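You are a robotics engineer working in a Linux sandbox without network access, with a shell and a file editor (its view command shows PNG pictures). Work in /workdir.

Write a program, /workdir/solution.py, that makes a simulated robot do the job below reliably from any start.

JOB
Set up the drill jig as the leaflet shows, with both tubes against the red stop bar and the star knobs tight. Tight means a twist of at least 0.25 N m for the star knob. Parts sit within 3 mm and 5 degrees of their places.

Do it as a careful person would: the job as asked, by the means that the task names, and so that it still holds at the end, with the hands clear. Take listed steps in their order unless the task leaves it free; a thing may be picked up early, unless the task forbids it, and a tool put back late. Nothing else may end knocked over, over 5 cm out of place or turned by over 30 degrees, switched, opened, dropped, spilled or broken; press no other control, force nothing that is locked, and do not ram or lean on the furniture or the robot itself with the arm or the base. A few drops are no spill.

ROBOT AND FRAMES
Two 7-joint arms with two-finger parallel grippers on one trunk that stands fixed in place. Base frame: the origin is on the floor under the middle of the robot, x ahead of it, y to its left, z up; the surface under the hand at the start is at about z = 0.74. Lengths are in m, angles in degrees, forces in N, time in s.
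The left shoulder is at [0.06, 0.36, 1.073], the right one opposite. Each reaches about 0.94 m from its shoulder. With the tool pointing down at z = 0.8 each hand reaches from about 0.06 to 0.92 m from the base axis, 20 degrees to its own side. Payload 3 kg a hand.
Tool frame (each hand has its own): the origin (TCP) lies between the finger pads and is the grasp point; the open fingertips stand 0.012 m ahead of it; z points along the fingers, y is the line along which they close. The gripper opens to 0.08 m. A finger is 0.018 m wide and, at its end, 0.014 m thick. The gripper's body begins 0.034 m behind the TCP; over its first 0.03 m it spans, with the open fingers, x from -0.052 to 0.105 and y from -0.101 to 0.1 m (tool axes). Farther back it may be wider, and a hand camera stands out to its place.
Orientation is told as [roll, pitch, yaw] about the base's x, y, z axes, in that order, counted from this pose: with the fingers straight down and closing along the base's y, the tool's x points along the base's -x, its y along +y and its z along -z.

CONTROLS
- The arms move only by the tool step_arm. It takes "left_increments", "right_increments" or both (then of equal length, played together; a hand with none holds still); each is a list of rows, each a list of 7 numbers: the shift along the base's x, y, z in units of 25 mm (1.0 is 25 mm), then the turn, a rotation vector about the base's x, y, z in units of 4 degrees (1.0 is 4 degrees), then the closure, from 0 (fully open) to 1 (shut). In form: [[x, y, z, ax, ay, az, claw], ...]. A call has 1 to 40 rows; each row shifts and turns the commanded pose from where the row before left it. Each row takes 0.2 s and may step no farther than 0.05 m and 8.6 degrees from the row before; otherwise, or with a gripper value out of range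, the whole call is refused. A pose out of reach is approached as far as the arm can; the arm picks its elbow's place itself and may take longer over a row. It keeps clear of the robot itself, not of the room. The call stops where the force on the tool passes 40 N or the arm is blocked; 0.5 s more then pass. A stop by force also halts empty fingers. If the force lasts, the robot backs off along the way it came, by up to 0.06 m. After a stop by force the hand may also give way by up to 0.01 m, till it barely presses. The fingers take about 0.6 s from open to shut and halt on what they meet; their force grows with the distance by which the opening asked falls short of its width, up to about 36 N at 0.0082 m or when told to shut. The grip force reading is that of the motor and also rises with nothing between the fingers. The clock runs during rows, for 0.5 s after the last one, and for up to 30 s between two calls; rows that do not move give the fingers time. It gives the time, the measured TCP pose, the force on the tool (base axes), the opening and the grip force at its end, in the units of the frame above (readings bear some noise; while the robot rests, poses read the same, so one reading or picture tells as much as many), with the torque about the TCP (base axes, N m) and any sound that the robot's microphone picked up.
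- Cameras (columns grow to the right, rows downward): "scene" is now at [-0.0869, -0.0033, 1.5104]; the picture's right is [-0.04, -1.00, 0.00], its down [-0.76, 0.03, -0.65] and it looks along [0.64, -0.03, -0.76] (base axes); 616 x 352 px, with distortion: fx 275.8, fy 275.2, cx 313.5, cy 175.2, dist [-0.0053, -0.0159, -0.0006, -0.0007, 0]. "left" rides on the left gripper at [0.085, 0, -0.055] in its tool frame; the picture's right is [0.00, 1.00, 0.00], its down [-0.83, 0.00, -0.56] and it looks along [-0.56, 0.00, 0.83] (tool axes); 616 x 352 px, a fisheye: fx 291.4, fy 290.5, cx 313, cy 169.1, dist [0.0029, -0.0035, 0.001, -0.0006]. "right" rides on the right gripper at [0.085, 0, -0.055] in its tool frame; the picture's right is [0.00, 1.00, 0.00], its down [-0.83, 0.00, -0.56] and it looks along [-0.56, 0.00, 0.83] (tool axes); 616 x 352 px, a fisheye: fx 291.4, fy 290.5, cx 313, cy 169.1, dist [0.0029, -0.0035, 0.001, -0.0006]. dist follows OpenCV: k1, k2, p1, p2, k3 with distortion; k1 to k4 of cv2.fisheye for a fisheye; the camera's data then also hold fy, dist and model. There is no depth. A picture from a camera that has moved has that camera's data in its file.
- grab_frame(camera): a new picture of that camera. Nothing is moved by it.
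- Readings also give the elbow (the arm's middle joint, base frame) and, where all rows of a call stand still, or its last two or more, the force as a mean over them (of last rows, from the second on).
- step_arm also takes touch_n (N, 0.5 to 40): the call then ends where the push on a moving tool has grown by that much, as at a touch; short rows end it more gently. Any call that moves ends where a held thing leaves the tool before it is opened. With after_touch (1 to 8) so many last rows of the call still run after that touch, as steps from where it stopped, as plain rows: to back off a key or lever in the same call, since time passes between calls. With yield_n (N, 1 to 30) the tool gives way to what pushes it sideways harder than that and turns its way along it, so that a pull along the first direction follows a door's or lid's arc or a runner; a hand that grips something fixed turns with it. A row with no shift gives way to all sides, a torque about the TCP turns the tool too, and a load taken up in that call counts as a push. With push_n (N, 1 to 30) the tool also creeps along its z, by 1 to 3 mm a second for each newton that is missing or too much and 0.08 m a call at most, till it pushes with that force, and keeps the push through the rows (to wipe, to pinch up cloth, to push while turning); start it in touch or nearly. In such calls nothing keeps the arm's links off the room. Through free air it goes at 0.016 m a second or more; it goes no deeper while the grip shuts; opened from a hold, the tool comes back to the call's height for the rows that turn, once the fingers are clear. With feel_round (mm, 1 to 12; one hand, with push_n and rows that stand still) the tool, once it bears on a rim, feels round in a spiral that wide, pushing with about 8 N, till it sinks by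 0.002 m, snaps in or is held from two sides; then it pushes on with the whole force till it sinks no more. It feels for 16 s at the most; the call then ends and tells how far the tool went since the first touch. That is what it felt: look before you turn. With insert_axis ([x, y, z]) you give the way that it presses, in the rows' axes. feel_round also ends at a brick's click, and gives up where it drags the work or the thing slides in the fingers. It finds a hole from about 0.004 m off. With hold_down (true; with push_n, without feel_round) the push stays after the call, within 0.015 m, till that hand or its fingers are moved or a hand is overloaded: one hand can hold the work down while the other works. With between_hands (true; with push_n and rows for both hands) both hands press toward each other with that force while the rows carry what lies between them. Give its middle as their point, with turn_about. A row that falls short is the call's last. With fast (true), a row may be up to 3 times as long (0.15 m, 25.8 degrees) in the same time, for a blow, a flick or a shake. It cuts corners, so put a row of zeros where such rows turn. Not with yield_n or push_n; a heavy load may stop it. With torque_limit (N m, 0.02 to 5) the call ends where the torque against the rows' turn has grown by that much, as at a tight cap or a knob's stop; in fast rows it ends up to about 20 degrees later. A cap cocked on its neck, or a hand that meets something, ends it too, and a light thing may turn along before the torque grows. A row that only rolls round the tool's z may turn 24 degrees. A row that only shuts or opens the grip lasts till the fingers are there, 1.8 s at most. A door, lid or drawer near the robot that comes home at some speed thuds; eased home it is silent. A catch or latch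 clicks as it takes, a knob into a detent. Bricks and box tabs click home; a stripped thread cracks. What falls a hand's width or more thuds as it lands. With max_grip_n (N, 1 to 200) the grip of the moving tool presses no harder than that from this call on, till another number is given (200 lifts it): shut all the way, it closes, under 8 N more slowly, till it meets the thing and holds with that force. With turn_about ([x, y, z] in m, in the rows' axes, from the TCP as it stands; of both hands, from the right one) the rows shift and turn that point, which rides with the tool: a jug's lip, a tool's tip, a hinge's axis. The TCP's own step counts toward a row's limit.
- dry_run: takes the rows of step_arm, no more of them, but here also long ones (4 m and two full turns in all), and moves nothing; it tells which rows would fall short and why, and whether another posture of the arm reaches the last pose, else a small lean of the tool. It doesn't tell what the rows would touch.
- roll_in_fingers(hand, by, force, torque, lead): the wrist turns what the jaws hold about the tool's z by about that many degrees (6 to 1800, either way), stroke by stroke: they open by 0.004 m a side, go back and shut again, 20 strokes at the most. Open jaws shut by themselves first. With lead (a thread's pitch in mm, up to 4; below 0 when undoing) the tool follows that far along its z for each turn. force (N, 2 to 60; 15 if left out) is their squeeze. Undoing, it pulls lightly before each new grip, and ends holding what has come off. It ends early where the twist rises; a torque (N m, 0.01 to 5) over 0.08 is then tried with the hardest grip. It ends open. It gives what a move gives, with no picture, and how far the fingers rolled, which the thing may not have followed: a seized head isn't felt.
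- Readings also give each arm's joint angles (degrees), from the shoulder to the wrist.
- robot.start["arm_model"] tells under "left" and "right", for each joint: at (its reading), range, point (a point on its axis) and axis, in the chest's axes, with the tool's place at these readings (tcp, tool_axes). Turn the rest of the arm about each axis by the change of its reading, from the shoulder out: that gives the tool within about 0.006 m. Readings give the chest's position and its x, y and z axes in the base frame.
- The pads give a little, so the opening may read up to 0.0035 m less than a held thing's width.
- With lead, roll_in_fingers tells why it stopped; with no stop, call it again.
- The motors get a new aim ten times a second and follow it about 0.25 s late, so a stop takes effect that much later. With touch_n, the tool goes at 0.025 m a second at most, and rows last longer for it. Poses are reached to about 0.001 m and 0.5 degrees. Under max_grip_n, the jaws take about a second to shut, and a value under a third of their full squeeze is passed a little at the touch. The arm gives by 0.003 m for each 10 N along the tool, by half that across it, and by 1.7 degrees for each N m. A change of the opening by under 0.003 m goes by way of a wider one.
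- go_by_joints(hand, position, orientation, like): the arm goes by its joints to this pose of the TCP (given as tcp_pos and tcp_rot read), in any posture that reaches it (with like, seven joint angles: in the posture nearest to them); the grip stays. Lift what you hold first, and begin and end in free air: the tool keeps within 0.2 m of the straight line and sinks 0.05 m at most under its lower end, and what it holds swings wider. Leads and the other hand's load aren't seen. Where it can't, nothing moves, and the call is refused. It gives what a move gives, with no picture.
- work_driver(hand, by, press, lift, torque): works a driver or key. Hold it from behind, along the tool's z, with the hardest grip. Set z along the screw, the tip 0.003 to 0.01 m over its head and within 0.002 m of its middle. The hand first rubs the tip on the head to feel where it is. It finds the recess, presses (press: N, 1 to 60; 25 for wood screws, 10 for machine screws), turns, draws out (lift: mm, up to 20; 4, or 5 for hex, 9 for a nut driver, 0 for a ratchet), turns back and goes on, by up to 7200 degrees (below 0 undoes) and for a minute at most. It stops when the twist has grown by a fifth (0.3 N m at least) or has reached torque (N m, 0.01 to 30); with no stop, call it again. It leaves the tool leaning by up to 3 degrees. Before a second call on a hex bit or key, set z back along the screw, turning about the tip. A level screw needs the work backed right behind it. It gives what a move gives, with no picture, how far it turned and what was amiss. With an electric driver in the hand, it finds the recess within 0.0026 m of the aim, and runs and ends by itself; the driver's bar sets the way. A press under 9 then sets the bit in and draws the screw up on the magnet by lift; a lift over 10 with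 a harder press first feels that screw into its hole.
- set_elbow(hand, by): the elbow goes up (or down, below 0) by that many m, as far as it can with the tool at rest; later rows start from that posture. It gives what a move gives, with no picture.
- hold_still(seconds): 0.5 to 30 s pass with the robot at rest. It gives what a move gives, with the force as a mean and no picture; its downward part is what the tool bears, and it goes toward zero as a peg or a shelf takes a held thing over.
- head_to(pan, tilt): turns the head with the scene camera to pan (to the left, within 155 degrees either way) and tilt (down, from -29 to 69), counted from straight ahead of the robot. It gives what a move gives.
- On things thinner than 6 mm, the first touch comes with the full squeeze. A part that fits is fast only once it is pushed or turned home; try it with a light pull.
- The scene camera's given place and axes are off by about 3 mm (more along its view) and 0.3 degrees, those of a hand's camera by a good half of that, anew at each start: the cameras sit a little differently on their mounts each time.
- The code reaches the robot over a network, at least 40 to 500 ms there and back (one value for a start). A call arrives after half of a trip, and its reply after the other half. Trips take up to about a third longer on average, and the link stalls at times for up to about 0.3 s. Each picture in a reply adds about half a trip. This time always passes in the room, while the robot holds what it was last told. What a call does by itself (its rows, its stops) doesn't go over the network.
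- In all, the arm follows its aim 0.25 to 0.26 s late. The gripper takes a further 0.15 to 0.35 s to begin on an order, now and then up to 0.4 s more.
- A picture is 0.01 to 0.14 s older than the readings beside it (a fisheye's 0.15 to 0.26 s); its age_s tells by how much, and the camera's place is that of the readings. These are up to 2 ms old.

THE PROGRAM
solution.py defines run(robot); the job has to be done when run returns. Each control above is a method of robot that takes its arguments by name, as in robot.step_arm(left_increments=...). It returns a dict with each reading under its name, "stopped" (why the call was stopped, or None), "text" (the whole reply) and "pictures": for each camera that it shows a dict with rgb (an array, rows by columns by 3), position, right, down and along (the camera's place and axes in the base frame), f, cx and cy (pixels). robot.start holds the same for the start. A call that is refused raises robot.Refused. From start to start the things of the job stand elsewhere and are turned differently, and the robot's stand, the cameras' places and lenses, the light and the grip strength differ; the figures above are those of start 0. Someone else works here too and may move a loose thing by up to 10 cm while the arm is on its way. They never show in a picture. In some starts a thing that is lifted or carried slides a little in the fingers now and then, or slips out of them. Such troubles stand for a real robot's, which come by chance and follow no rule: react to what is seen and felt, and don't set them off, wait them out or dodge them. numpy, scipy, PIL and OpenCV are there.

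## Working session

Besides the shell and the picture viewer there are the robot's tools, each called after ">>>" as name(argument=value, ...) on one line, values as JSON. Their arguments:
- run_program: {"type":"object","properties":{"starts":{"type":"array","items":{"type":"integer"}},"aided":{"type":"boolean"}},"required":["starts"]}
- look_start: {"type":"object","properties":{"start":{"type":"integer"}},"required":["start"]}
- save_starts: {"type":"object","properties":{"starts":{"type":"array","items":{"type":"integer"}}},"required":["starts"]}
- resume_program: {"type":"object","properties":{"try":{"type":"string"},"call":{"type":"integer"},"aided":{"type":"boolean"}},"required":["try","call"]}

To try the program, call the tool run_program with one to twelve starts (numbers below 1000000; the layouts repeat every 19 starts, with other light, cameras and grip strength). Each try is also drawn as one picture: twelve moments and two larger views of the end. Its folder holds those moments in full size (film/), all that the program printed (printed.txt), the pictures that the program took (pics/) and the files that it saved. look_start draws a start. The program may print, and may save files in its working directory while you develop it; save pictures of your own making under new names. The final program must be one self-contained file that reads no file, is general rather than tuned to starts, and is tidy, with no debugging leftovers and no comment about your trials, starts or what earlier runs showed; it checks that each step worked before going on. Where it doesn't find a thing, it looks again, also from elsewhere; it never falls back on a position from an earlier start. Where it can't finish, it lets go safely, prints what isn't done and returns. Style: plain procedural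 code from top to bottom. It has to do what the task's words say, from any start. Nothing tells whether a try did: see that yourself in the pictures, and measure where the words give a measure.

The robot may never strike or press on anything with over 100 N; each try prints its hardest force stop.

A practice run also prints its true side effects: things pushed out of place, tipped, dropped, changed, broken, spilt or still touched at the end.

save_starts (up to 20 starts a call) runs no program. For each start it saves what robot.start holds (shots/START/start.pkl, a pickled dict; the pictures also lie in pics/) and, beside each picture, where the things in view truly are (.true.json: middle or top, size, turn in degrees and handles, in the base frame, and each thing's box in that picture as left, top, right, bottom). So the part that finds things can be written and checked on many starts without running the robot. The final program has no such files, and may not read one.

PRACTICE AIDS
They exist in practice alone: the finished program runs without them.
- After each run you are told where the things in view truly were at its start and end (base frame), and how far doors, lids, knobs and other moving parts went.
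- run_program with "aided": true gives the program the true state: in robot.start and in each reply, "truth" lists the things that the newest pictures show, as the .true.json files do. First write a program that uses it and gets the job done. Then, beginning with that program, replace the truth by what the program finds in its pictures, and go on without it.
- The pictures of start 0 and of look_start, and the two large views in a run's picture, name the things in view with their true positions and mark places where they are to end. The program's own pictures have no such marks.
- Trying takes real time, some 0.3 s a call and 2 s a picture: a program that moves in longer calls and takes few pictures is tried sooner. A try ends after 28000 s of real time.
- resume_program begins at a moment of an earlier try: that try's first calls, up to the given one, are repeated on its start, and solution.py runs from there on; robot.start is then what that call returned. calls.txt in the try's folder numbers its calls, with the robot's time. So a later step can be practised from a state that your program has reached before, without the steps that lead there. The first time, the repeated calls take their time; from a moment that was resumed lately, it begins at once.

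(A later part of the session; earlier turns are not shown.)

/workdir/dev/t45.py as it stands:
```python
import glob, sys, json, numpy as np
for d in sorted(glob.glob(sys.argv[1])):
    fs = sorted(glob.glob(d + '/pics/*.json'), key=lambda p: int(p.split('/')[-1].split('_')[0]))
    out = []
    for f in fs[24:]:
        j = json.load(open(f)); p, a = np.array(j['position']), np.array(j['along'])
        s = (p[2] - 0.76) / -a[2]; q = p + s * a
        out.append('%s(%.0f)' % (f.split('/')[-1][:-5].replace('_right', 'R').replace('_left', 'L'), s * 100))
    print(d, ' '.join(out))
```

View /workdir/my/ends031.png

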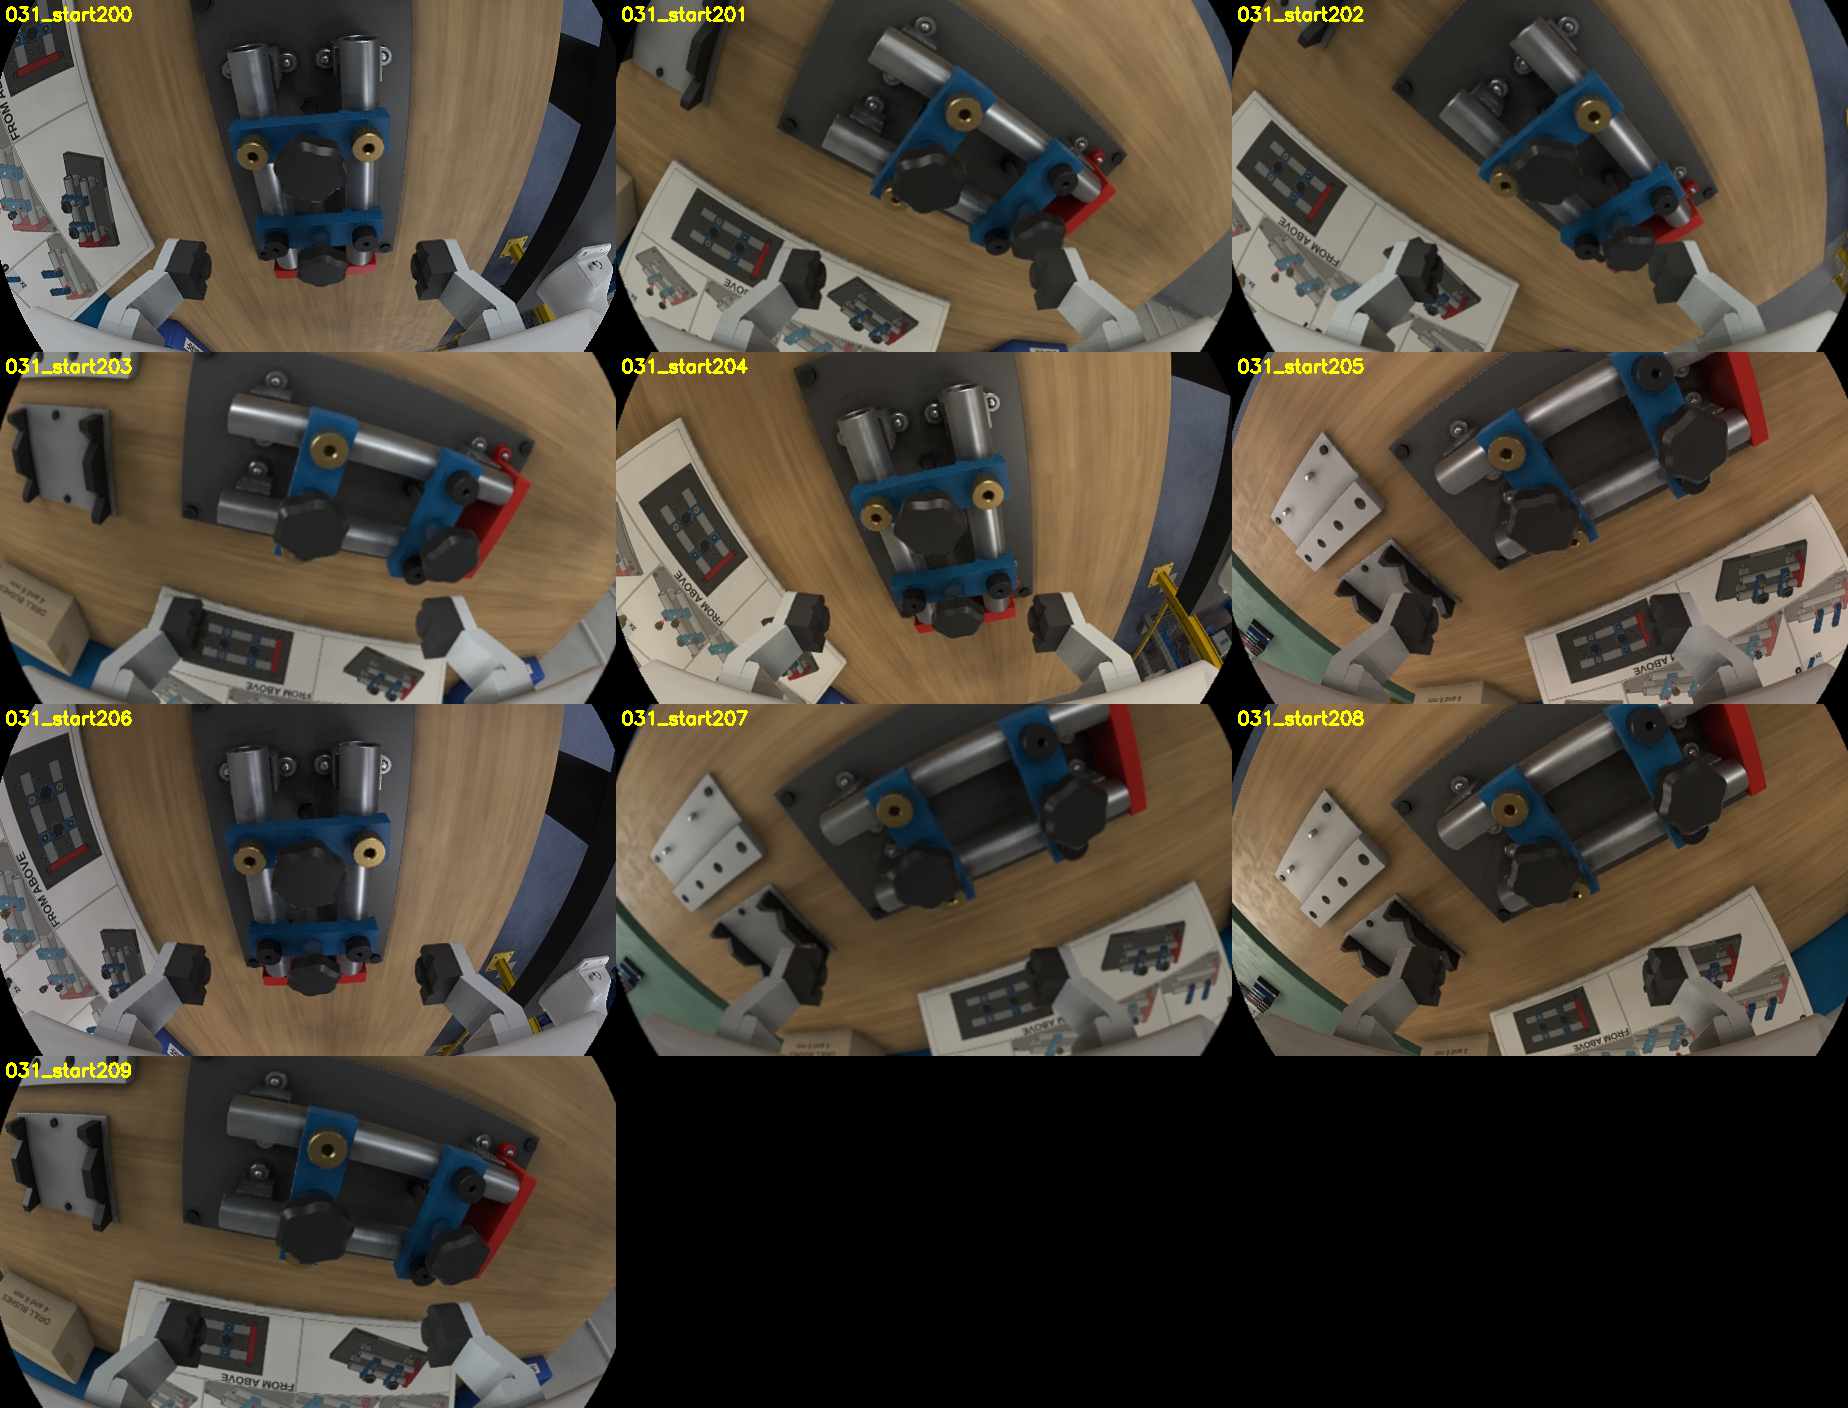

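>>> run_program(starts=[210,211,212,213,214,215,216,217,218,219,220,221])

```text
start 210: the program ran to its end; ended at 1796 s after 728 calls; force stops 0; side effects: none; picture: runs/032_start210/film.png
truly, at the start (base frame, m): tube saddle middle [0.487, 0.212, 0.755], turned -178.0 degrees; tube saddle middle [0.529, 0.329, 0.755], turned 45.0 degrees; tube saddle middle [0.549, 0.154, 0.755], turned 167.0 degrees; tube saddle middle [0.563, 0.45, 0.755], turned -31.0 degrees; stop bar middle [0.63, 0.346, 0.762], turned -148.0 degrees; undrilled tube middle [0.69, -0.2, 0.77], turned -90.0 degrees; undrilled tube middle [0.75, -0.2, 0.77], turned -90.0 degrees; clamp strap middle [0.77, 0.298, 0.748], turned 12.0 degrees; drill bush middle [0.483, -0.015, 0.751], turned 10.0 degrees; drill bush middle [0.836, -0.099, 0.751], turned -85.0 degrees; clamp strap middle [0.537, 0.608, 0.748], turned -53.0 degrees; drill bush middle [0.805, 0.055, 0.751], turned -63.0 degrees; drill bush middle [0.763, 0.019, 0.751], turned 67.0 degrees; star knob middle [0.546, -0.01, 0.758], turned 99.0 degrees; star knob middle [0.475, -0.168, 0.758], turned 168.0 degrees
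truly, at the end (base frame, m): tube saddle middle [0.704, 0.02, 0.771], turned -90.0 degrees; tube saddle middle [0.636, 0.021, 0.771], turned 90.0 degrees; tube saddle middle [0.704, 0.18, 0.771], turned -90.0 degrees; tube saddle middle [0.636, 0.18, 0.771], turned -90.0 degrees; stop bar middle [0.67, 0.209, 0.778], turned 90.0 degrees; undrilled tube middle [0.704, 0.101, 0.79], turned -90.0 degrees; undrilled tube middle [0.636, 0.101, 0.79], turned -90.0 degrees; clamp strap middle [0.671, 0.142, 0.807], turned 90.0 degrees; drill bush middle [0.637, 0.143, 0.815], turned 37.0 degrees; drill bush middle [0.704, 0.142, 0.815], turned -54.0 degrees; clamp strap middle [0.671, 0.058, 0.806], turned 89.0 degrees; drill bush middle [0.636, 0.058, 0.815], turned 102.0 degrees; drill bush middle [0.705, 0.057, 0.815], turned 112.0 degrees; star knob middle [0.67, 0.058, 0.833], turned 114.0 degrees; star knob middle [0.67, 0.142, 0.833], turned -36.0 degrees

start 211: the program ran to its end; ended at 1423 s after 549 calls; force stops 0; side effects: none; picture: runs/032_start211/film.png
truly, at the start (base frame, m): tube saddle middle [0.62, 0.05, 0.755], turned -30.0 degrees; tube saddle middle [0.557, -0.062, 0.755], turned 8.0 degrees; tube saddle middle [0.719, 0.467, 0.755], turned 154.0 degrees; tube saddle middle [0.639, 0.265, 0.755], turned 169.0 degrees; stop bar middle [0.765, 0.216, 0.762], turned 97.0 degrees; undrilled tube middle [0.79, -0.3, 0.77], turned -90.0 degrees; undrilled tube middle [0.85, -0.3, 0.77], turned -90.0 degrees; clamp strap middle [0.849, 0.301, 0.748], turned -84.0 degrees; drill bush middle [0.607, 0.126, 0.751], turned 66.0 degrees; drill bush middle [0.693, -0.436, 0.751], turned -100.0 degrees; clamp strap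 middle [0.726, 0.358, 0.748], turned -32.0 degrees; drill bush middle [0.918, -0.178, 0.751], turned -147.0 degrees; drill bush middle [0.736, -0.425, 0.751], turned 148.0 degrees; star knob middle [0.639, -0.066, 0.758], turned -154.0 degrees; star knob middle [0.581, -0.331, 0.758], turned 0.0 degrees
truly, at the end (base frame, m): tube saddle middle [0.804, 0.08, 0.771], turned 90.0 degrees; tube saddle middle [0.804, -0.08, 0.771], turned -90.0 degrees; tube saddle middle [0.736, 0.08, 0.771], turned -90.0 degrees; tube saddle middle [0.736, -0.08, 0.771], turned -90.0 degrees; stop bar middle [0.77, 0.109, 0.779], turned 90.0 degrees; undrilled tube middle [0.736, 0.001, 0.79], turned -90.0 degrees; undrilled tube middle [0.804, 0.001, 0.79], turned -90.0 degrees; clamp strap middle [0.769, -0.042, 0.806], turned -89.0 degrees; drill bush middle [0.735, 0.042, 0.815], turned 97.0 degrees; drill bush middle [0.804, 0.043, 0.815], turned 112.0 degrees; clamp strap middle [0.769, 0.042, 0.807], turned 91.0 degrees; drill bush middle [0.736, -0.042, 0.815], turned -155.0 degrees; drill bush middle [0.803, -0.041, 0.815], turned -172.0 degrees; star knob middle [0.77, 0.042, 0.833], turned -173.0 degrees; star knob middle [0.77, -0.042, 0.833], turned 87.0 degrees

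start 212: the program ran to its end; ended at 1844 s after 692 calls; force stops 0; side effects: none; picture: runs/032_start212/film.png
truly, at the start (base frame, m): tube saddle middle [0.34, 0.2, 0.755], turned -180.0 degrees; tube saddle middle [0.449, 0.465, 0.755], turned 62.0 degrees; tube saddle middle [0.276, 0.353, 0.755], turned 37.0 degrees; tube saddle middle [0.438, 0.259, 0.755], turned 46.0 degrees; stop bar middle [0.617, 0.186, 0.762], turned -161.0 degrees; undrilled tube middle [0.49, -0.25, 0.77], turned -90.0 degrees; undrilled tube middle [0.55, -0.25, 0.77], turned -90.0 degrees; clamp strap middle [0.357, 0.377, 0.748], turned 168.0 degrees; drill bush middle [0.616, 0.038, 0.751], turned -170.0 degrees; drill bush middle [0.316, -0.021, 0.751], turned -114.0 degrees; clamp strap middle [0.57, 0.391, 0.748], turned 177.0 degrees; drill bush middle [0.365, 0.069, 0.751], turned 112.0 degrees; drill bush middle [0.294, 0.048, 0.751], turned -5.0 degrees; star knob middle [0.304, -0.253, 0.758], turned 9.0 degrees; star knob middle [0.284, -0.36, 0.758], turned -10.0 degrees; leaflet middle [0.778, 0.102, 0.873], turned -96.0 degrees
truly, at the end (base frame, m): tube saddle middle [0.436, 0.13, 0.771], turned -90.0 degrees; tube saddle middle [0.504, -0.03, 0.771], turned 90.0 degrees; tube saddle middle [0.436, -0.03, 0.771], turned -90.0 degrees; tube saddle middle [0.504, 0.13, 0.771], turned 90.0 degrees; stop bar middle [0.47, 0.159, 0.779], turned -90.0 degrees; undrilled tube middle [0.436, 0.051, 0.79], turned -90.0 degrees; undrilled tube middle [0.504, 0.051, 0.79], turned -90.0 degrees; clamp strap middle [0.47, 0.009, 0.806], turned 90.0 degrees; drill bush middle [0.504, 0.093, 0.815], turned -67.0 degrees; drill bush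 middle [0.435, 0.093, 0.815], turned 169.0 degrees; clamp strap middle [0.469, 0.093, 0.806], turned 90.0 degrees; drill bush middle [0.504, 0.008, 0.815], turned -9.0 degrees; drill bush middle [0.436, 0.009, 0.815], turned 158.0 degrees; star knob middle [0.47, 0.092, 0.833], turned 172.0 degrees; star knob middle [0.47, 0.008, 0.833], turned 59.0 degrees

start 213: the program ran to its end; ended at 2201 s after 953 calls; force stops 0; side effects: none; picture: runs/032_start213/film.png
truly, at the start (base frame, m): tube saddle middle [0.715, 0.019, 0.755], turned 170.0 degrees; tube saddle middle [0.436, -0.057, 0.755], turned -95.0 degrees; tube saddle middle [0.526, 0.204, 0.755], turned -49.0 degrees; tube saddle middle [0.45, 0.437, 0.755], turned 171.0 degrees; stop bar middle [0.459, 0.106, 0.762], turned 129.0 degrees; undrilled tube middle [0.64, -0.3, 0.77], turned -90.0 degrees; undrilled tube middle [0.781, -0.341, 0.752], turned -75.0 degrees; clamp strap middle [0.715, 0.483, 0.748], turned -50.0 degrees; drill bush middle [0.585, -0.418, 0.751], turned -122.0 degrees; drill bush middle [0.417, -0.166, 0.751], turned -128.0 degrees; clamp strap middle [0.459, 0.329, 0.748], turned -43.0 degrees; drill bush middle [0.632, -0.171, 0.749], turned 179.0 degrees; drill bush middle [0.607, -0.218, 0.749], turned -90.0 degrees; star knob middle [0.499, -0.25, 0.763], turned -90.0 degrees; star knob middle [0.5, -0.352, 0.763], turned -91.0 degrees; leaflet middle [0.865, 0.003, 0.873], turned -92.0 degrees
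truly, at the end (base frame, m): tube saddle middle [0.586, -0.08, 0.771], turned 90.0 degrees; tube saddle middle [0.654, 0.08, 0.771], turned -90.0 degrees; tube saddle middle [0.586, 0.08, 0.771], turned -90.0 degrees; tube saddle middle [0.654, -0.08, 0.771], turned -90.0 degrees; stop bar middle [0.62, 0.109, 0.779], turned 90.0 degrees; undrilled tube middle [0.586, 0.001, 0.79], turned -90.0 degrees; undrilled tube middle [0.654, 0.001, 0.79], turned 90.0 degrees; clamp strap middle [0.62, 0.042, 0.806], turned -90.0 degrees; drill bush middle [0.654, 0.042, 0.815], turned 163.0 degrees; drill bush middle [0.586, 0.041, 0.815], turned -158.0 degrees; clamp strap middle [0.62, -0.042, 0.806], turned -90.0 degrees; drill bush middle [0.586, -0.043, 0.815], turned -142.0 degrees; drill bush middle [0.654, -0.043, 0.815], turned 22.0 degrees; star knob middle [0.62, -0.042, 0.833], turned 5.0 degrees; star knob middle [0.62, 0.042, 0.833], turned 3.0 degrees

start 214: the program ran to its end; ended at 1722 s after 638 calls; force stops 0; side effects: none; picture: runs/032_start214/film.png
truly, at the start (base frame, m): tube saddle middle [0.539, 0.316, 0.755], turned -82.0 degrees; tube saddle middle [0.637, 0.396, 0.755], turned -68.0 degrees; tube saddle middle [0.54, 0.431, 0.755], turned -167.0 degrees; tube saddle middle [0.419, 0.213, 0.755], turned 51.0 degrees; stop bar middle [0.739, 0.281, 0.762], turned 152.0 degrees; undrilled tube middle [0.64, -0.2, 0.77], turned -90.0 degrees; undrilled tube middle [0.826, -0.328, 0.753], turned 30.0 degrees; clamp strap middle [0.606, 0.575, 0.748], turned -102.0 degrees; drill bush middle [0.433, -0.115, 0.751], turned -127.0 degrees; drill bush middle [0.431, -0.071, 0.751], turned -180.0 degrees;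 clamp strap middle [0.423, 0.451, 0.748], turned 158.0 degrees; drill bush middle [0.459, 0.118, 0.751], turned 144.0 degrees; drill bush middle [0.779, -0.123, 0.751], turned -66.0 degrees; star knob middle [0.508, -0.114, 0.763], turned 133.0 degrees; star knob middle [0.487, -0.294, 0.758], turned 61.0 degrees
truly, at the end (base frame, m): tube saddle middle [0.586, 0.18, 0.771], turned 90.0 degrees; tube saddle middle [0.586, 0.021, 0.771], turned -90.0 degrees; tube saddle middle [0.654, 0.18, 0.771], turned -90.0 degrees; tube saddle middle [0.654, 0.021, 0.771], turned 90.0 degrees; stop bar middle [0.62, 0.209, 0.779], turned -90.0 degrees; undrilled tube middle [0.654, 0.101, 0.79], turned -90.0 degrees; undrilled tube middle [0.586, 0.101, 0.79], turned 90.0 degrees; clamp strap middle [0.62, 0.059, 0.806], turned -89.0 degrees; drill bush middle [0.586, 0.142, 0.815], turned -112.0 degrees; drill bush middle [0.654, 0.143, 0.815], turned -69.0 degrees; clamp strap middle [0.62, 0.143, 0.806], turned -90.0 degrees; drill bush middle [0.655, 0.059, 0.815], turned 127.0 degrees; drill bush middle [0.586, 0.058, 0.815], turned 144.0 degrees; star knob middle [0.62, 0.142, 0.833], turned 47.0 degrees; star knob middle [0.62, 0.058, 0.833], turned 159.0 degrees

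start 215: the program ran to its end; ended at 1459 s after 566 calls; force stops 0; side effects: none; picture: runs/032_start215/film.png
truly, at the start (base frame, m): tube saddle middle [0.48, 0.487, 0.755], turned -105.0 degrees; tube saddle middle [0.562, 0.46, 0.755], turned 144.0 degrees; tube saddle middle [0.54, 0.577, 0.755], turned -74.0 degrees; tube saddle middle [0.577, 0.346, 0.755], turned -98.0 degrees; stop bar middle [0.727, 0.324, 0.762], turned 90.0 degrees; undrilled tube middle [0.69, -0.15, 0.77], turned -90.0 degrees; undrilled tube middle [0.75, -0.15, 0.77], turned -90.0 degrees; clamp strap middle [0.65, 0.553, 0.748], turned -117.0 degrees; drill bush middle [0.575, 0.224, 0.751], turned 123.0 degrees; drill bush middle [0.567, -0.026, 0.749], turned 34.0 degrees; clamp strap middle [0.766, 0.399, 0.748], turned 133.0 degrees; drill bush middle [0.579, 0.09, 0.751], turned 98.0 degrees; drill bush middle [0.457, 0.058, 0.751], turned -35.0 degrees; star knob middle [0.512, 0.01, 0.758], turned 16.0 degrees; star knob middle [0.475, -0.14, 0.758], turned -62.0 degrees
truly, at the end (base frame, m): tube saddle middle [0.636, 0.07, 0.771], turned -90.0 degrees; tube saddle middle [0.704, 0.07, 0.771], turned -90.0 degrees; tube saddle middle [0.704, 0.23, 0.771], turned -90.0 degrees; tube saddle middle [0.636, 0.23, 0.771], turned 90.0 degrees; stop bar middle [0.67, 0.259, 0.779], turned 90.0 degrees; undrilled tube middle [0.704, 0.151, 0.79], turned -90.0 degrees; undrilled tube middle [0.636, 0.151, 0.79], turned -90.0 degrees; clamp strap middle [0.67, 0.192, 0.806], turned -91.0 degrees; drill bush middle [0.704, 0.192, 0.815], turned -15.0 degrees; drill bush middle [0.637, 0.193, 0.815], turned -129.0 degrees; clamp strap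 middle [0.67, 0.108, 0.806], turned 90.0 degrees; drill bush middle [0.636, 0.108, 0.815], turned 84.0 degrees; drill bush middle [0.703, 0.108, 0.815], turned 174.0 degrees; star knob middle [0.67, 0.192, 0.833], turned 42.0 degrees; star knob middle [0.67, 0.108, 0.833], turned -155.0 degrees

start 216: the program ran to its end; ended at 1493 s after 737 calls; force stops 0; side effects: none; picture: runs/032_start216/film.png
truly, at the start (base frame, m): tube saddle middle [0.429, 0.266, 0.755], turned -30.0 degrees; tube saddle middle [0.695, 0.113, 0.755], turned -156.0 degrees; tube saddle middle [0.576, 0.339, 0.755], turned 24.0 degrees; tube saddle middle [0.462, 0.431, 0.755], turned -47.0 degrees; stop bar middle [0.657, 0.295, 0.762], turned 170.0 degrees; undrilled tube middle [0.59, -0.25, 0.77], turned -90.0 degrees; undrilled tube middle [0.744, -0.278, 0.755], turned -13.0 degrees; clamp strap middle [0.479, 0.537, 0.748], turned -48.0 degrees; drill bush middle [0.367, -0.156, 0.751], turned 78.0 degrees; drill bush middle [0.434, 0.015, 0.751], turned 21.0 degrees; clamp strap middle [0.399, 0.1, 0.748], turned -125.0 degrees; drill bush middle [0.435, -0.053, 0.751], turned -30.0 degrees; drill bush middle [0.51, -0.395, 0.751], turned 110.0 degrees; star knob middle [0.449, -0.2, 0.763], turned -90.0 degrees; star knob middle [0.463, -0.316, 0.763], turned -58.0 degrees; leaflet middle [0.881, 0.086, 0.873], turned -86.0 degrees
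truly, at the end (base frame, m): tube saddle middle [0.604, -0.029, 0.771], turned -90.0 degrees; tube saddle middle [0.604, 0.131, 0.771], turned -90.0 degrees; tube saddle middle [0.536, 0.13, 0.771], turned -90.0 degrees; tube saddle middle [0.536, -0.029, 0.771], turned -90.0 degrees; stop bar middle [0.57, 0.159, 0.779], turned 90.0 degrees; undrilled tube middle [0.536, 0.051, 0.791], turned -90.0 degrees; undrilled tube middle [0.604, 0.051, 0.79], turned 90.0 degrees; clamp strap middle [0.571, 0.008, 0.807], turned 90.0 degrees; drill bush middle [0.604, 0.093, 0.815], turned 6.0 degrees; drill bush middle [0.536, 0.091, 0.815], turned 21.0 degrees; clamp strap middle [0.57, 0.092, 0.807], turned 92.0 degrees; drill bush middle [0.604, 0.008, 0.815], turned 142.0 degrees; drill bush middle [0.537, 0.009, 0.815], turned -26.0 degrees; star knob middle [0.57, 0.111, 0.779], turned -135.0 degrees; star knob middle [0.463, -0.316, 0.763], turned -58.0 degrees
Not done: the star knob at (0, 42) mm on the plate.
Not done: the star knob at (0, -42) mm on the plate.

start 217: the program ran to its end; ended at 1792 s after 750 calls; force stops 0; side effects: none; picture: runs/032_start217/film.png
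truly, at the start (base frame, m): tube saddle middle [0.28, 0.138, 0.755], turned -106.0 degrees; tube saddle middle [0.392, 0.43, 0.755], turned 51.0 degrees; tube saddle middle [0.299, 0.518, 0.755], turned -23.0 degrees; tube saddle middle [0.269, 0.25, 0.755], turned 156.0 degrees; stop bar middle [0.453, 0.238, 0.762], turned -96.0 degrees; undrilled tube middle [0.398, -0.254, 0.766], turned -89.0 degrees; undrilled tube middle [0.55, -0.25, 0.77], turned -90.0 degrees; clamp strap middle [0.392, 0.336, 0.748], turned -30.0 degrees; drill bush middle [0.36, -0.011, 0.751], turned 87.0 degrees; drill bush middle [0.654, -0.234, 0.751], turned 172.0 degrees; clamp strap middle [0.615, 0.12, 0.748], turned 171.0 degrees; drill bush middle [0.335, 0.06, 0.751], turned 54.0 degrees; drill bush middle [0.61, -0.007, 0.751], turned 95.0 degrees; star knob middle [0.305, -0.107, 0.758], turned 5.0 degrees; star knob middle [0.274, -0.22, 0.758], turned -127.0 degrees; leaflet middle [0.782, 0.068, 0.873], turned -84.0 degrees
truly, at the end (base frame, m): tube saddle middle [0.504, 0.13, 0.771], turned -90.0 degrees; tube saddle middle [0.504, -0.03, 0.771], turned 90.0 degrees; tube saddle middle [0.436, 0.13, 0.771], turned 90.0 degrees; tube saddle middle [0.436, -0.03, 0.771], turned -90.0 degrees; stop bar middle [0.47, 0.159, 0.778], turned -90.0 degrees; undrilled tube middle [0.436, 0.051, 0.79], turned -90.0 degrees; undrilled tube middle [0.504, 0.051, 0.79], turned -90.0 degrees; clamp strap middle [0.47, 0.093, 0.806], turned -90.0 degrees; drill bush middle [0.504, 0.093, 0.815], turned -69.0 degrees; drill bush middle [0.437, 0.093, 0.815], turned -22.0 degrees; clamp strap middle [0.47, 0.008, 0.806], turned 90.0 degrees; drill bush middle [0.437, 0.008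, 0.815], turned -112.0 degrees; drill bush middle [0.504, 0.008, 0.815], turned 99.0 degrees; star knob middle [0.47, 0.092, 0.833], turned -77.0 degrees; star knob middle [0.47, 0.008, 0.833], turned -9.0 degrees

start 218: the program ran to its end; ended at 2179 s after 856 calls; force stops 0; side effects: none; picture: runs/032_start218/film.png
truly, at the start (base frame, m): tube saddle middle [0.534, 0.278, 0.755], turned 20.0 degrees; tube saddle middle [0.493, 0.358, 0.755], turned 45.0 degrees; tube saddle middle [0.456, 0.234, 0.755], turned -7.0 degrees; tube saddle middle [0.612, 0.401, 0.755], turned 40.0 degrees; stop bar middle [0.743, 0.431, 0.762], turned -58.0 degrees; undrilled tube middle [0.69, -0.2, 0.77], turned -90.0 degrees; undrilled tube middle [0.837, -0.239, 0.752], turned -94.0 degrees; clamp strap middle [0.515, 0.559, 0.748], turned -102.0 degrees; drill bush middle [0.471, -0.046, 0.751], turned 164.0 degrees; drill bush middle [0.738, -0.089, 0.751], turned 170.0 degrees; clamp strap middle [0.615, 0.303, 0.748], turned 147.0 degrees; drill bush middle [0.611, -0.321, 0.751], turned 26.0 degrees; drill bush middle [0.458, -0.174, 0.751], turned 52.0 degrees; star knob middle [0.536, -0.131, 0.763], turned 15.0 degrees; star knob middle [0.546, -0.209, 0.763], turned -152.0 degrees; leaflet middle [0.904, 0.098, 0.873], turned -92.0 degrees
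truly, at the end (base frame, m): tube saddle middle [0.704, 0.021, 0.771], turned 90.0 degrees; tube saddle middle [0.636, 0.02, 0.771], turned 90.0 degrees; tube saddle middle [0.704, 0.181, 0.771], turned 90.0 degrees; tube saddle middle [0.636, 0.18, 0.771], turned 90.0 degrees; stop bar middle [0.67, 0.209, 0.779], turned -90.0 degrees; undrilled tube middle [0.636, 0.101, 0.79], turned -90.0 degrees; undrilled tube middle [0.704, 0.101, 0.79], turned -90.0 degrees; clamp strap middle [0.67, 0.142, 0.806], turned -90.0 degrees; drill bush middle [0.705, 0.141, 0.815], turned 21.0 degrees; drill bush middle [0.637, 0.142, 0.815], turned 169.0 degrees; clamp strap middle [0.671, 0.059, 0.806], turned -90.0 degrees; drill bush middle [0.636, 0.059, 0.815], turned -111.0 degrees; drill bush middle [0.705, 0.059, 0.815], turned -114.0 degrees; star knob middle [0.67, 0.058, 0.833], turned -143.0 degrees; star knob middle [0.67, 0.142, 0.833], turned 155.0 degrees

start 219: the program ran to its end; ended at 1533 s after 654 calls; force stops 0; side effects: none; picture: runs/032_start219/film.png
truly, at the start (base frame, m): tube saddle middle [0.708, 0.383, 0.755], turned 160.0 degrees; tube saddle middle [0.43, 0.024, 0.755], turned 99.0 degrees; tube saddle middle [0.485, 0.321, 0.755], turned -179.0 degrees; tube saddle middle [0.431, 0.121, 0.755], turned -81.0 degrees; stop bar middle [0.636, 0.202, 0.762], turned -91.0 degrees; undrilled tube middle [0.59, -0.3, 0.77], turned -90.0 degrees; undrilled tube middle [0.65, -0.3, 0.77], turned -90.0 degrees; clamp strap middle [0.697, 0.113, 0.748], turned 42.0 degrees; drill bush middle [0.463, -0.209, 0.756], turned 93.0 degrees; drill bush middle [0.362, -0.321, 0.751], turned -5.0 degrees; clamp strap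 middle [0.492, 0.203, 0.748], turned -119.0 degrees; drill bush middle [0.392, -0.125, 0.751], turned -41.0 degrees; drill bush middle [0.446, -0.104, 0.751], turned 5.0 degrees; star knob middle [0.387, -0.197, 0.758], turned -169.0 degrees; star knob middle [0.392, -0.392, 0.758], turned -116.0 degrees; leaflet middle [0.875, -0.084, 0.873], turned -94.0 degrees
truly, at the end (base frame, m): tube saddle middle [0.604, -0.08, 0.771], turned -90.0 degrees; tube saddle middle [0.536, -0.08, 0.771], turned 90.0 degrees; tube saddle middle [0.536, 0.08, 0.771], turned 90.0 degrees; tube saddle middle [0.604, 0.08, 0.771], turned -90.0 degrees; stop bar middle [0.57, 0.11, 0.779], turned 90.0 degrees; undrilled tube middle [0.536, 0.002, 0.79], turned -90.0 degrees; undrilled tube middle [0.604, 0.001, 0.79], turned -90.0 degrees; clamp strap middle [0.571, -0.042, 0.806], turned 90.0 degrees; drill bush middle [0.605, 0.043, 0.815], turned 107.0 degrees; drill bush middle [0.536, 0.042, 0.815], turned 38.0 degrees; clamp strap middle [0.571, 0.043, 0.806], turned -90.0 degrees; drill bush middle [0.537, -0.042, 0.815], turned 51.0 degrees; drill bush middle [0.605, -0.042, 0.815], turned 18.0 degrees; star knob middle [0.57, 0.042, 0.833], turned 110.0 degrees; star knob middle [0.57, -0.042, 0.833], turned 49.0 degrees

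start 220: the program ran to its end; ended at 2172 s after 777 calls; force stops 0; side effects: none; picture: runs/032_start220/film.png
truly, at the start (base frame, m): tube saddle middle [0.558, 0.358, 0.755], turned 94.0 degrees; tube saddle middle [0.44, 0.117, 0.755], turned 57.0 degrees; tube saddle middle [0.777, 0.51, 0.755], turned 55.0 degrees; tube saddle middle [0.604, 0.239, 0.755], turned 106.0 degrees; stop bar middle [0.755, 0.154, 0.762], turned 16.0 degrees; undrilled tube middle [0.515, -0.197, 0.757], turned 92.0 degrees; undrilled tube middle [0.7, -0.25, 0.77], turned -90.0 degrees; clamp strap middle [0.452, 0.279, 0.748], turned 9.0 degrees; drill bush middle [0.49, 0.179, 0.751], turned 176.0 degrees; drill bush middle [0.606, -0.392, 0.751], turned 0.0 degrees; clamp strap middle [0.568, 0.54, 0.748], turned -136.0 degrees; drill bush middle [0.468, -0.052, 0.751], turned -144.0 degrees; drill bush middle [0.425, -0.041, 0.751], turned 9.0 degrees; star knob middle [0.398, -0.16, 0.758], turned 66.0 degrees; star knob middle [0.462, -0.256, 0.758], turned -140.0 degrees
truly, at the end (base frame, m): tube saddle middle [0.654, -0.029, 0.771], turned 90.0 degrees; tube saddle middle [0.654, 0.13, 0.771], turned 90.0 degrees; tube saddle middle [0.586, 0.13, 0.771], turned -90.0 degrees; tube saddle middle [0.586, -0.029, 0.771], turned -90.0 degrees; stop bar middle [0.62, 0.159, 0.778], turned -90.0 degrees; undrilled tube middle [0.654, 0.051, 0.79], turned -90.0 degrees; undrilled tube middle [0.586, 0.051, 0.79], turned -90.0 degrees; clamp strap middle [0.62, 0.093, 0.806], turned -91.0 degrees; drill bush middle [0.654, 0.093, 0.815], turned 6.0 degrees; drill bush middle [0.586, 0.093, 0.815], turned 116.0 degrees; clamp strap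 middle [0.62, 0.008, 0.806], turned 89.0 degrees; drill bush middle [0.654, 0.007, 0.815], turned 69.0 degrees; drill bush middle [0.586, 0.009, 0.815], turned -142.0 degrees; star knob middle [0.62, 0.008, 0.833], turned 77.0 degrees; star knob middle [0.62, 0.092, 0.833], turned 178.0 degrees

start 221: the program ran to its end; ended at 1679 s after 657 calls; force stops 0; side effects: none; picture: runs/032_start221/film.png
truly, at the start (base frame, m): tube saddle middle [0.513, 0.313, 0.755], turned -144.0 degrees; tube saddle middle [0.596, 0.332, 0.755], turned 87.0 degrees; tube saddle middle [0.376, -0.042, 0.755], turned -80.0 degrees; tube saddle middle [0.381, 0.214, 0.755], turned 5.0 degrees; stop bar middle [0.669, 0.19, 0.762], turned 89.0 degrees; undrilled tube middle [0.59, -0.3, 0.77], turned -90.0 degrees; undrilled tube middle [0.65, -0.3, 0.77], turned -90.0 degrees; clamp strap middle [0.702, 0.054, 0.748], turned -158.0 degrees; drill bush middle [0.515, -0.486, 0.751], turned -172.0 degrees; drill bush middle [0.438, -0.407, 0.749], turned -176.0 degrees; clamp strap middle [0.777, 0.32, 0.748], turned -9.0 degrees; drill bush middle [0.419, 0.002, 0.751], turned -76.0 degrees; drill bush middle [0.47, -0.159, 0.751], turned -108.0 degrees; star knob middle [0.449, -0.25, 0.763], turned -90.0 degrees; star knob middle [0.574, -0.496, 0.758], turned -105.0 degrees
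truly, at the end (base frame, m): tube saddle middle [0.536, -0.08, 0.771], turned 90.0 degrees; tube saddle middle [0.536, 0.08, 0.771], turned 90.0 degrees; tube saddle middle [0.604, -0.08, 0.771], turned 90.0 degrees; tube saddle middle [0.604, 0.08, 0.771], turned -90.0 degrees; stop bar middle [0.57, 0.109, 0.779], turned 90.0 degrees; undrilled tube middle [0.536, 0.001, 0.79], turned -90.0 degrees; undrilled tube middle [0.604, 0.001, 0.79], turned -90.0 degrees; clamp strap middle [0.571, 0.042, 0.806], turned -89.0 degrees; drill bush middle [0.604, 0.042, 0.815], turned -80.0 degrees; drill bush middle [0.536, 0.042, 0.815], turned 112.0 degrees; clamp strap middle [0.571, -0.042, 0.806], turned 89.0 degrees; drill bush middle [0.604, -0.042, 0.815], turned -137.0 degrees; drill bush middle [0.537, -0.041, 0.815], turned 113.0 degrees; star knob middle [0.57, 0.042, 0.833], turned 43.0 degrees; star knob middle [0.57, -0.042, 0.833], turned 92.0 degrees
```

```bash
cd /workdir; cmp solution.py /tmp/solution_final_v1.py && echo same; for d in runs/032_*; do echo "$d: $(cat $d/printed.txt | head -5)"; done; python3 dev/t45.py 'runs/032_*'; grep -n "roll_in" runs/032_start216/calls.txt
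```

```text
same
runs/032_start210: 
runs/032_start211: 
runs/032_start212: 
runs/032_start213: 
runs/032_start214: 
runs/032_start215: 
runs/032_start216: Not done: the star knob at (0, 42) mm on the plate.
Not done: the star knob at (0, -42) mm on the plate.
runs/032_start217: 
runs/032_start218: 
runs/032_start219: 
runs/032_start220: 
runs/032_start221: 
runs/032_start210 119L(14) 147L(15) 151L(14) 170L(16) 175L(14) 200L(16) 204L(14) 223L(26) 227L(26) 232L(26) 237L(17) 241L(16) 245L(16) 250L(14) 267L(15) 271L(17) 295L(18) 300R(25) 316R(18) 340R(25) 365L(26) 369L(26) 373L(26) 390L(19) 395L(16) 419L(20) 423L(15) 441L(26) 445L(26) 449L(26) 453L(17) 457L(17) 462L(18) 466L(15) 483L(21) 487L(22) 491L(14) 509L(26) 513L(26) 517L(26) 521L(16) 525L(16) 529L(16) 533L(23) 540R(14) 560R(25) 566L(23) 571R(13) 589R(13) 595L(22) 600R(14) 620R(62) 625L(23) 629L(14) 644L(22) 649L(22) 653L(14) 672L(22) 705L(19) 709L(23) 714R(15) 735R(25) 751L(23) 755L(15) 779L(25)
runs/032_start211 117L(14) 144L(16) 150R(14) 170R(15) 175L(14) 200L(15) 204L(14) 227L(16) 232L(17) 251L(18) 257R(25) 276R(19) 296R(25) 311R(18) 327L(19) 331L(15) 351L(21) 356L(16) 375L(20) 379L(23) 385R(14) 409R(21) 415L(23) 419L(14) 434L(22) 439R(23) 443R(14) 461R(22) 465R(22) 469R(14) 486R(23) 518L(19) 522L(23) 526L(15) 550L(25) 565R(22) 570R(15) 595R(25)
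runs/032_start212 122L(15) 141L(26) 146L(26) 150L(26) 156L(16) 160L(17) 165L(16) 169L(14) 190L(15) 195L(14) 213L(26) 218L(26) 222L(26) 227L(16) 231L(16) 235L(16) 240L(14) 259L(16) 265R(14) 283R(16) 288L(14) 313L(19) 317L(17) 338L(19) 343R(25) 368R(18) 385R(25) 401R(18) 418L(19) 422L(15) 440L(20) 444L(16) 468L(22) 475R(23) 479R(13) 505R(22) 509R(23) 514L(14) 538L(22) 543R(23) 548R(14) 568R(22) 572R(22) 577R(14) 598R(22) 631L(19) 638R(22) 643L(15) 666L(25) 684R(23) 688R(15) 708R(18) 712R(23) 716R(15) 739R(25)
runs/032_start213 117L(14) 143L(15) 147L(14) 170L(15) 174L(15) 200L(16) 204L(14) 232L(17) 236L(17) 257L(18) 262R(23) 286R(18) 310R(25) 328R(18) 348L(19) 353L(15) 367L(20) 372L(16) 396L(20) 400L(23) 406R(14) 431R(22) 437L(23) 442R(14) 463R(22) 468L(23) 474R(12) 492R(26) 496R(26) 501R(26) 505R(17) 509R(18) 513R(17) 519L(23) 524R(14) 539R(13) 544L(23) 549R(13) 569R(-113) 574L(23) 578L(16) 595L(16) 599L(26) 603L(26) 607L(26) 611L(16) 615L(16) 620L(16) 624L(23) 628L(14) 641L(16) 646L(23) 650L(14) 676L(-104) 711L(19) 731L(19) 735L(22) 741R(15) 764R(26) 768R(26) 772R(26) 776R(17) 780R(17) 784R(17) 816L(19) 820L(23) 826R(15) 853R(25) 870L(23) 875L(15) 893L(16) 897L(26) 901L(26) 905L(26) 909L(17) 913L(17) 918L(17) 922L(23) 926L(15) 941L(20) 945L(22) 949L(15) 953L(26) 957L(26) 961L(26) 966L(17) 970L(17) 974L(17) 978L(22) 982L(15) 1007L(25)
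runs/032_start214 119L(14) 137L(16) 142L(14) 161L(15) 166L(14) 185L(15) 189L(14) 208L(15) 212L(17) 231L(26) 235L(26) 240L(26) 245L(19) 249L(19) 253L(19) 258L(17) 273L(18) 278R(23) 300R(26) 304R(26) 308R(26) 312R(25) 317R(25) 321R(25) 325R(25) 347L(26) 352L(26) 356L(26) 372R(23) 393L(26) 397L(26) 401L(26) 418L(19) 422L(15) 442L(20) 446L(16) 467L(20) 471L(23) 475L(14) 491L(22) 495L(23) 499L(14) 519L(22) 523L(23) 527L(14) 546L(22) 550L(23) 556R(14) 573R(22) 611L(19) 615L(23) 619L(16) 642L(25) 657L(23) 662R(15) 684R(25)
runs/032_start215 117L(14) 136L(15) 141L(14) 157L(15) 161L(14) 181L(15) 186L(14) 205L(16) 209L(17) 229L(18) 233L(26) 252L(26) 256L(26) 260L(26) 284R(25) 299R(18) 321L(19) 325L(16) 340L(20) 344L(15) 362L(20) 366L(23) 370L(14) 390L(22) 394L(23) 398L(14) 412L(14) 416L(23) 420L(13) 434L(30) 438L(26) 442L(26) 447L(26) 451L(23) 455L(14) 476L(22) 480L(23) 484L(14) 498L(22) 525L(19) 529L(23) 533L(15) 559L(26) 563L(26) 567L(26) 580L(23) 585R(15) 610R(25)
runs/032_start216 119L(15) 148L(16) 153L(14) 173L(15) 178L(15) 198L(16) 202L(14) 221L(15) 225L(17) 242L(18) 247R(24) 271R(18) 292R(25) 307R(18) 333L(19) 337L(15) 361L(20) 366L(16) 386L(20) 392R(22) 396R(14) 417R(23) 421R(22) 426R(14) 453R(22) 457R(22) 461R(14) 483R(22) 487R(22) 491R(14) 514R(22) 550L(19) 557R(23) 561R(16) 583L(26) 587L(26) 591L(26) 595L(18) 600L(18) 604L(18) 608L(28) 611L(28) 614L(28) 618L(28) 622L(28) 625L(28) 631R(28) 634R(28) 637R(28) 642R(28) 646R(28) 649R(28) 654L(17) 658L(17) 664L(17) 668L(18) 672L(18) 676L(18) 680L(28) 683L(28) 686L(28) 690L(28) 695L(28) 698L(28) 703R(28) 706R(28) 709R(28) 713R(28) 717R(28) 720R(28) 724R(28) 728R(28) 732R(28) 736R(27) 741R(28) 745R(28) 750L(28) 753L(28) 757L(28) 761L(28) 765L(28) 769L(28) 773L(17) 777L(17) 781L(17) 785L(18) 790L(18) 795L(18)
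runs/032_start217 120R(14) 152R(15) 158L(14) 178L(15) 183L(14) 205L(16) 212R(14) 236R(15) 242L(17) 257L(26) 262L(26) 266L(26) 271L(18) 275L(17) 279L(18) 284L(16) 305L(42) 309L(21) 329L(41) 335R(25) 353R(18) 371R(25) 388R(18) 401L(19) 406L(15) 429L(21) 433L(16) 456L(13) 460L(16) 485L(21) 491R(23) 495R(14) 519R(22) 523R(23) 527R(14) 549L(26) 553L(26) 557L(26) 562L(16) 566L(16) 570L(16) 576R(23) 580R(14) 598R(22) 602R(23) 606R(14) 625R(22) 630L(26) 634L(26) 638L(26) 643R(22) 647R(14) 665R(22) 700L(19) 706R(22) 711L(15) 742L(25) 765R(22) 770L(15) 795L(25)
runs/032_start218 117L(14) 136L(16) 141L(14) 161L(26) 166L(26) 170L(26) 175L(16) 179L(16) 184L(16) 188L(14) 193L(26) 197L(26) 201L(26) 206L(16) 210L(16) 215L(16) 219L(14) 234L(26) 239L(26) 243L(26) 248L(17) 252L(17) 256L(17) 261L(14) 276L(16) 280L(14) 297L(17) 302L(15) 322L(14) 326L(14) 345L(15) 349L(17) 369L(26) 373L(26) 378L(26) 383R(23) 404R(18) 422R(25) 438R(18) 455L(19) 459L(16) 476L(20) 480L(15) 498L(20) 502L(23) 506L(14) 529L(22) 533L(23) 539R(14) 556R(22) 560R(22) 564R(14) 585R(22) 589R(22) 593R(14) 610R(22) 642L(19) 646L(23) 651L(15) 670R(26) 674R(26) 678R(26) 683R(17) 687R(17) 691R(17) 724L(19) 728L(23) 734R(15) 758L(26) 762L(26) 766L(26) 781R(23) 787L(15) 801L(16) 805L(26) 809L(26) 813L(26) 818L(17) 822L(17) 826L(17) 831R(22) 836L(15) 850L(14) 855R(23) 861L(14) 876L(17) 881R(22) 886L(15) 905L(25)
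runs/032_start219 117L(14) 138L(15) 142L(14) 162L(15) 167L(14) 192L(15) 198R(14) 215R(16) 220L(17) 241L(18) 246R(25) 264R(18) 287R(25) 303R(18) 321L(19) 325L(15) 342L(20) 347L(16) 369L(20) 375R(23) 379R(15) 394R(22) 398R(22) 402R(14) 423R(22) 427R(23) 432R(14) 448R(22) 452R(22) 457R(14) 476R(22) 512L(19) 518R(23) 535R(23) 539R(15) 555R(26) 559R(26) 563R(26) 568R(17) 572R(17) 576R(17) 608L(19) 614R(23) 618R(15) 641L(26) 646L(26) 650L(26) 675R(22) 679R(15) 703R(25)
runs/032_start220 121L(14) 142L(15) 146L(14) 151L(26) 155L(26) 160L(26) 165L(16) 169L(16) 174L(16) 178L(14) 201L(16) 206L(15) 225L(15) 229L(14) 246L(15) 251L(17) 275L(18) 281R(25) 299L(26) 303L(26) 307L(26) 314R(25) 318R(25) 323R(25) 327R(24) 331R(26) 335R(26) 339R(26) 344R(26) 348R(26) 352R(26) 356R(24) 374R(19) 414R(26) 419R(26) 423R(26) 427R(25) 431R(25) 435R(25) 442L(23) 460L(19) 480L(19) 485L(15) 502L(20) 506L(16) 529L(21) 536R(22) 541L(14) 555L(22) 561R(22) 565R(14) 585R(22) 590R(23) 595L(14) 611L(22) 616R(23) 621R(14) 638R(22) 675L(19) 681R(22) 685R(15) 713R(25) 726R(22) 730R(15) 747R(26) 751R(26) 755R(26) 759R(17) 763R(17) 767R(17) 771R(23) 776L(15) 795L(19) 800R(23) 805L(15) 829L(25)
runs/032_start221 118L(14) 141L(16) 145L(14) 150L(26) 154L(26) 159L(26) 164L(17) 168L(16) 173L(16) 178R(14) 199R(16) 205L(15) 229L(15) 233L(14) 250L(16) 254L(17) 273L(18) 278R(25) 295R(18) 315R(25) 331R(18) 348L(19) 355R(15) 371R(13) 376L(19) 381R(15) 402R(20) 408L(15) 423L(13) 427L(15) 446L(20) 452R(23) 456R(14) 475R(22) 479R(23) 483R(13) 504R(60) 508R(23) 512R(14) 530R(22) 534R(23) 538R(13) 552R(16) 556R(22) 560R(14) 583R(-107) 587R(26) 591R(26) 595R(26) 629L(19) 635R(23) 639R(15) 663R(25) 678R(22) 682R(15) 707R(25)
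522:522 1038.7 s roll_in_fingers
```

```bash
cd /workdir; cat > dev/t46.py <<'E'
import sys, glob, cv2, numpy as np
d, out = sys.argv[1], sys.argv[2]
ims = []
for n in sys.argv[3:]:
    dd = d
    if ':' in n: s, n = n.split(':'); dd = glob.glob('runs/03[1-9]_start' + s)[-1]
    f = glob.glob('%s/pics/%03d_*.png' % (dd, int(n)))[0]
    im = cv2.imread(f); cv2.putText(im, dd.split('start')[-1] + ' ' + f.split('/')[-1], (5, 20), 0, 0.6, (0, 255, 255), 2); ims.append(im)
while len(ims) % 3: ims.append(0 * ims[0])
cv2.imwrite(out, np.vstack([np.hstack(ims[i:i + 3]) for i in range(0, len(ims), 3)]))
E
python3 dev/t46.py runs/032_start216 my/f216.png 557 561 583 587 591 595 600 604 654; sed -n '505,535p' runs/032_start216/calls.txt | tr '\n' ';'
```

```text
505 980.4 s step_arm;506 984.3 s go_by_joints;507 986.4 s step_arm;508 986.7 s grab_frame;509 988.2 s step_arm;510 988.8 s dry_run;511 995.4 s step_arm;512 996.3 s step_arm;513 997.3 s step_arm;514 998.2 s step_arm;515 1001.6 s step_arm;516 1003.8 s step_arm;517 1004.6 s dry_run;518 1011.1 s step_arm;519 1012.7 s step_arm;520 1013.6 s step_arm;521 1015.2 s step_arm;522 1038.7 s roll_in_fingers;523 1040.2 s step_arm;524 1041.3 s step_arm;525 1042.8 s step_arm;526 1045.5 s go_by_joints;527 1049.2 s go_by_joints;528 1051.0 s step_arm;529 1051.2 s grab_frame;530 1052.6 s step_arm;531 1057.0 s go_by_joints;532 1058.7 s step_arm;533 1059.0 s grab_frame;534 1060.3 s step_arm;535 1062.8 s go_by_joints;
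```

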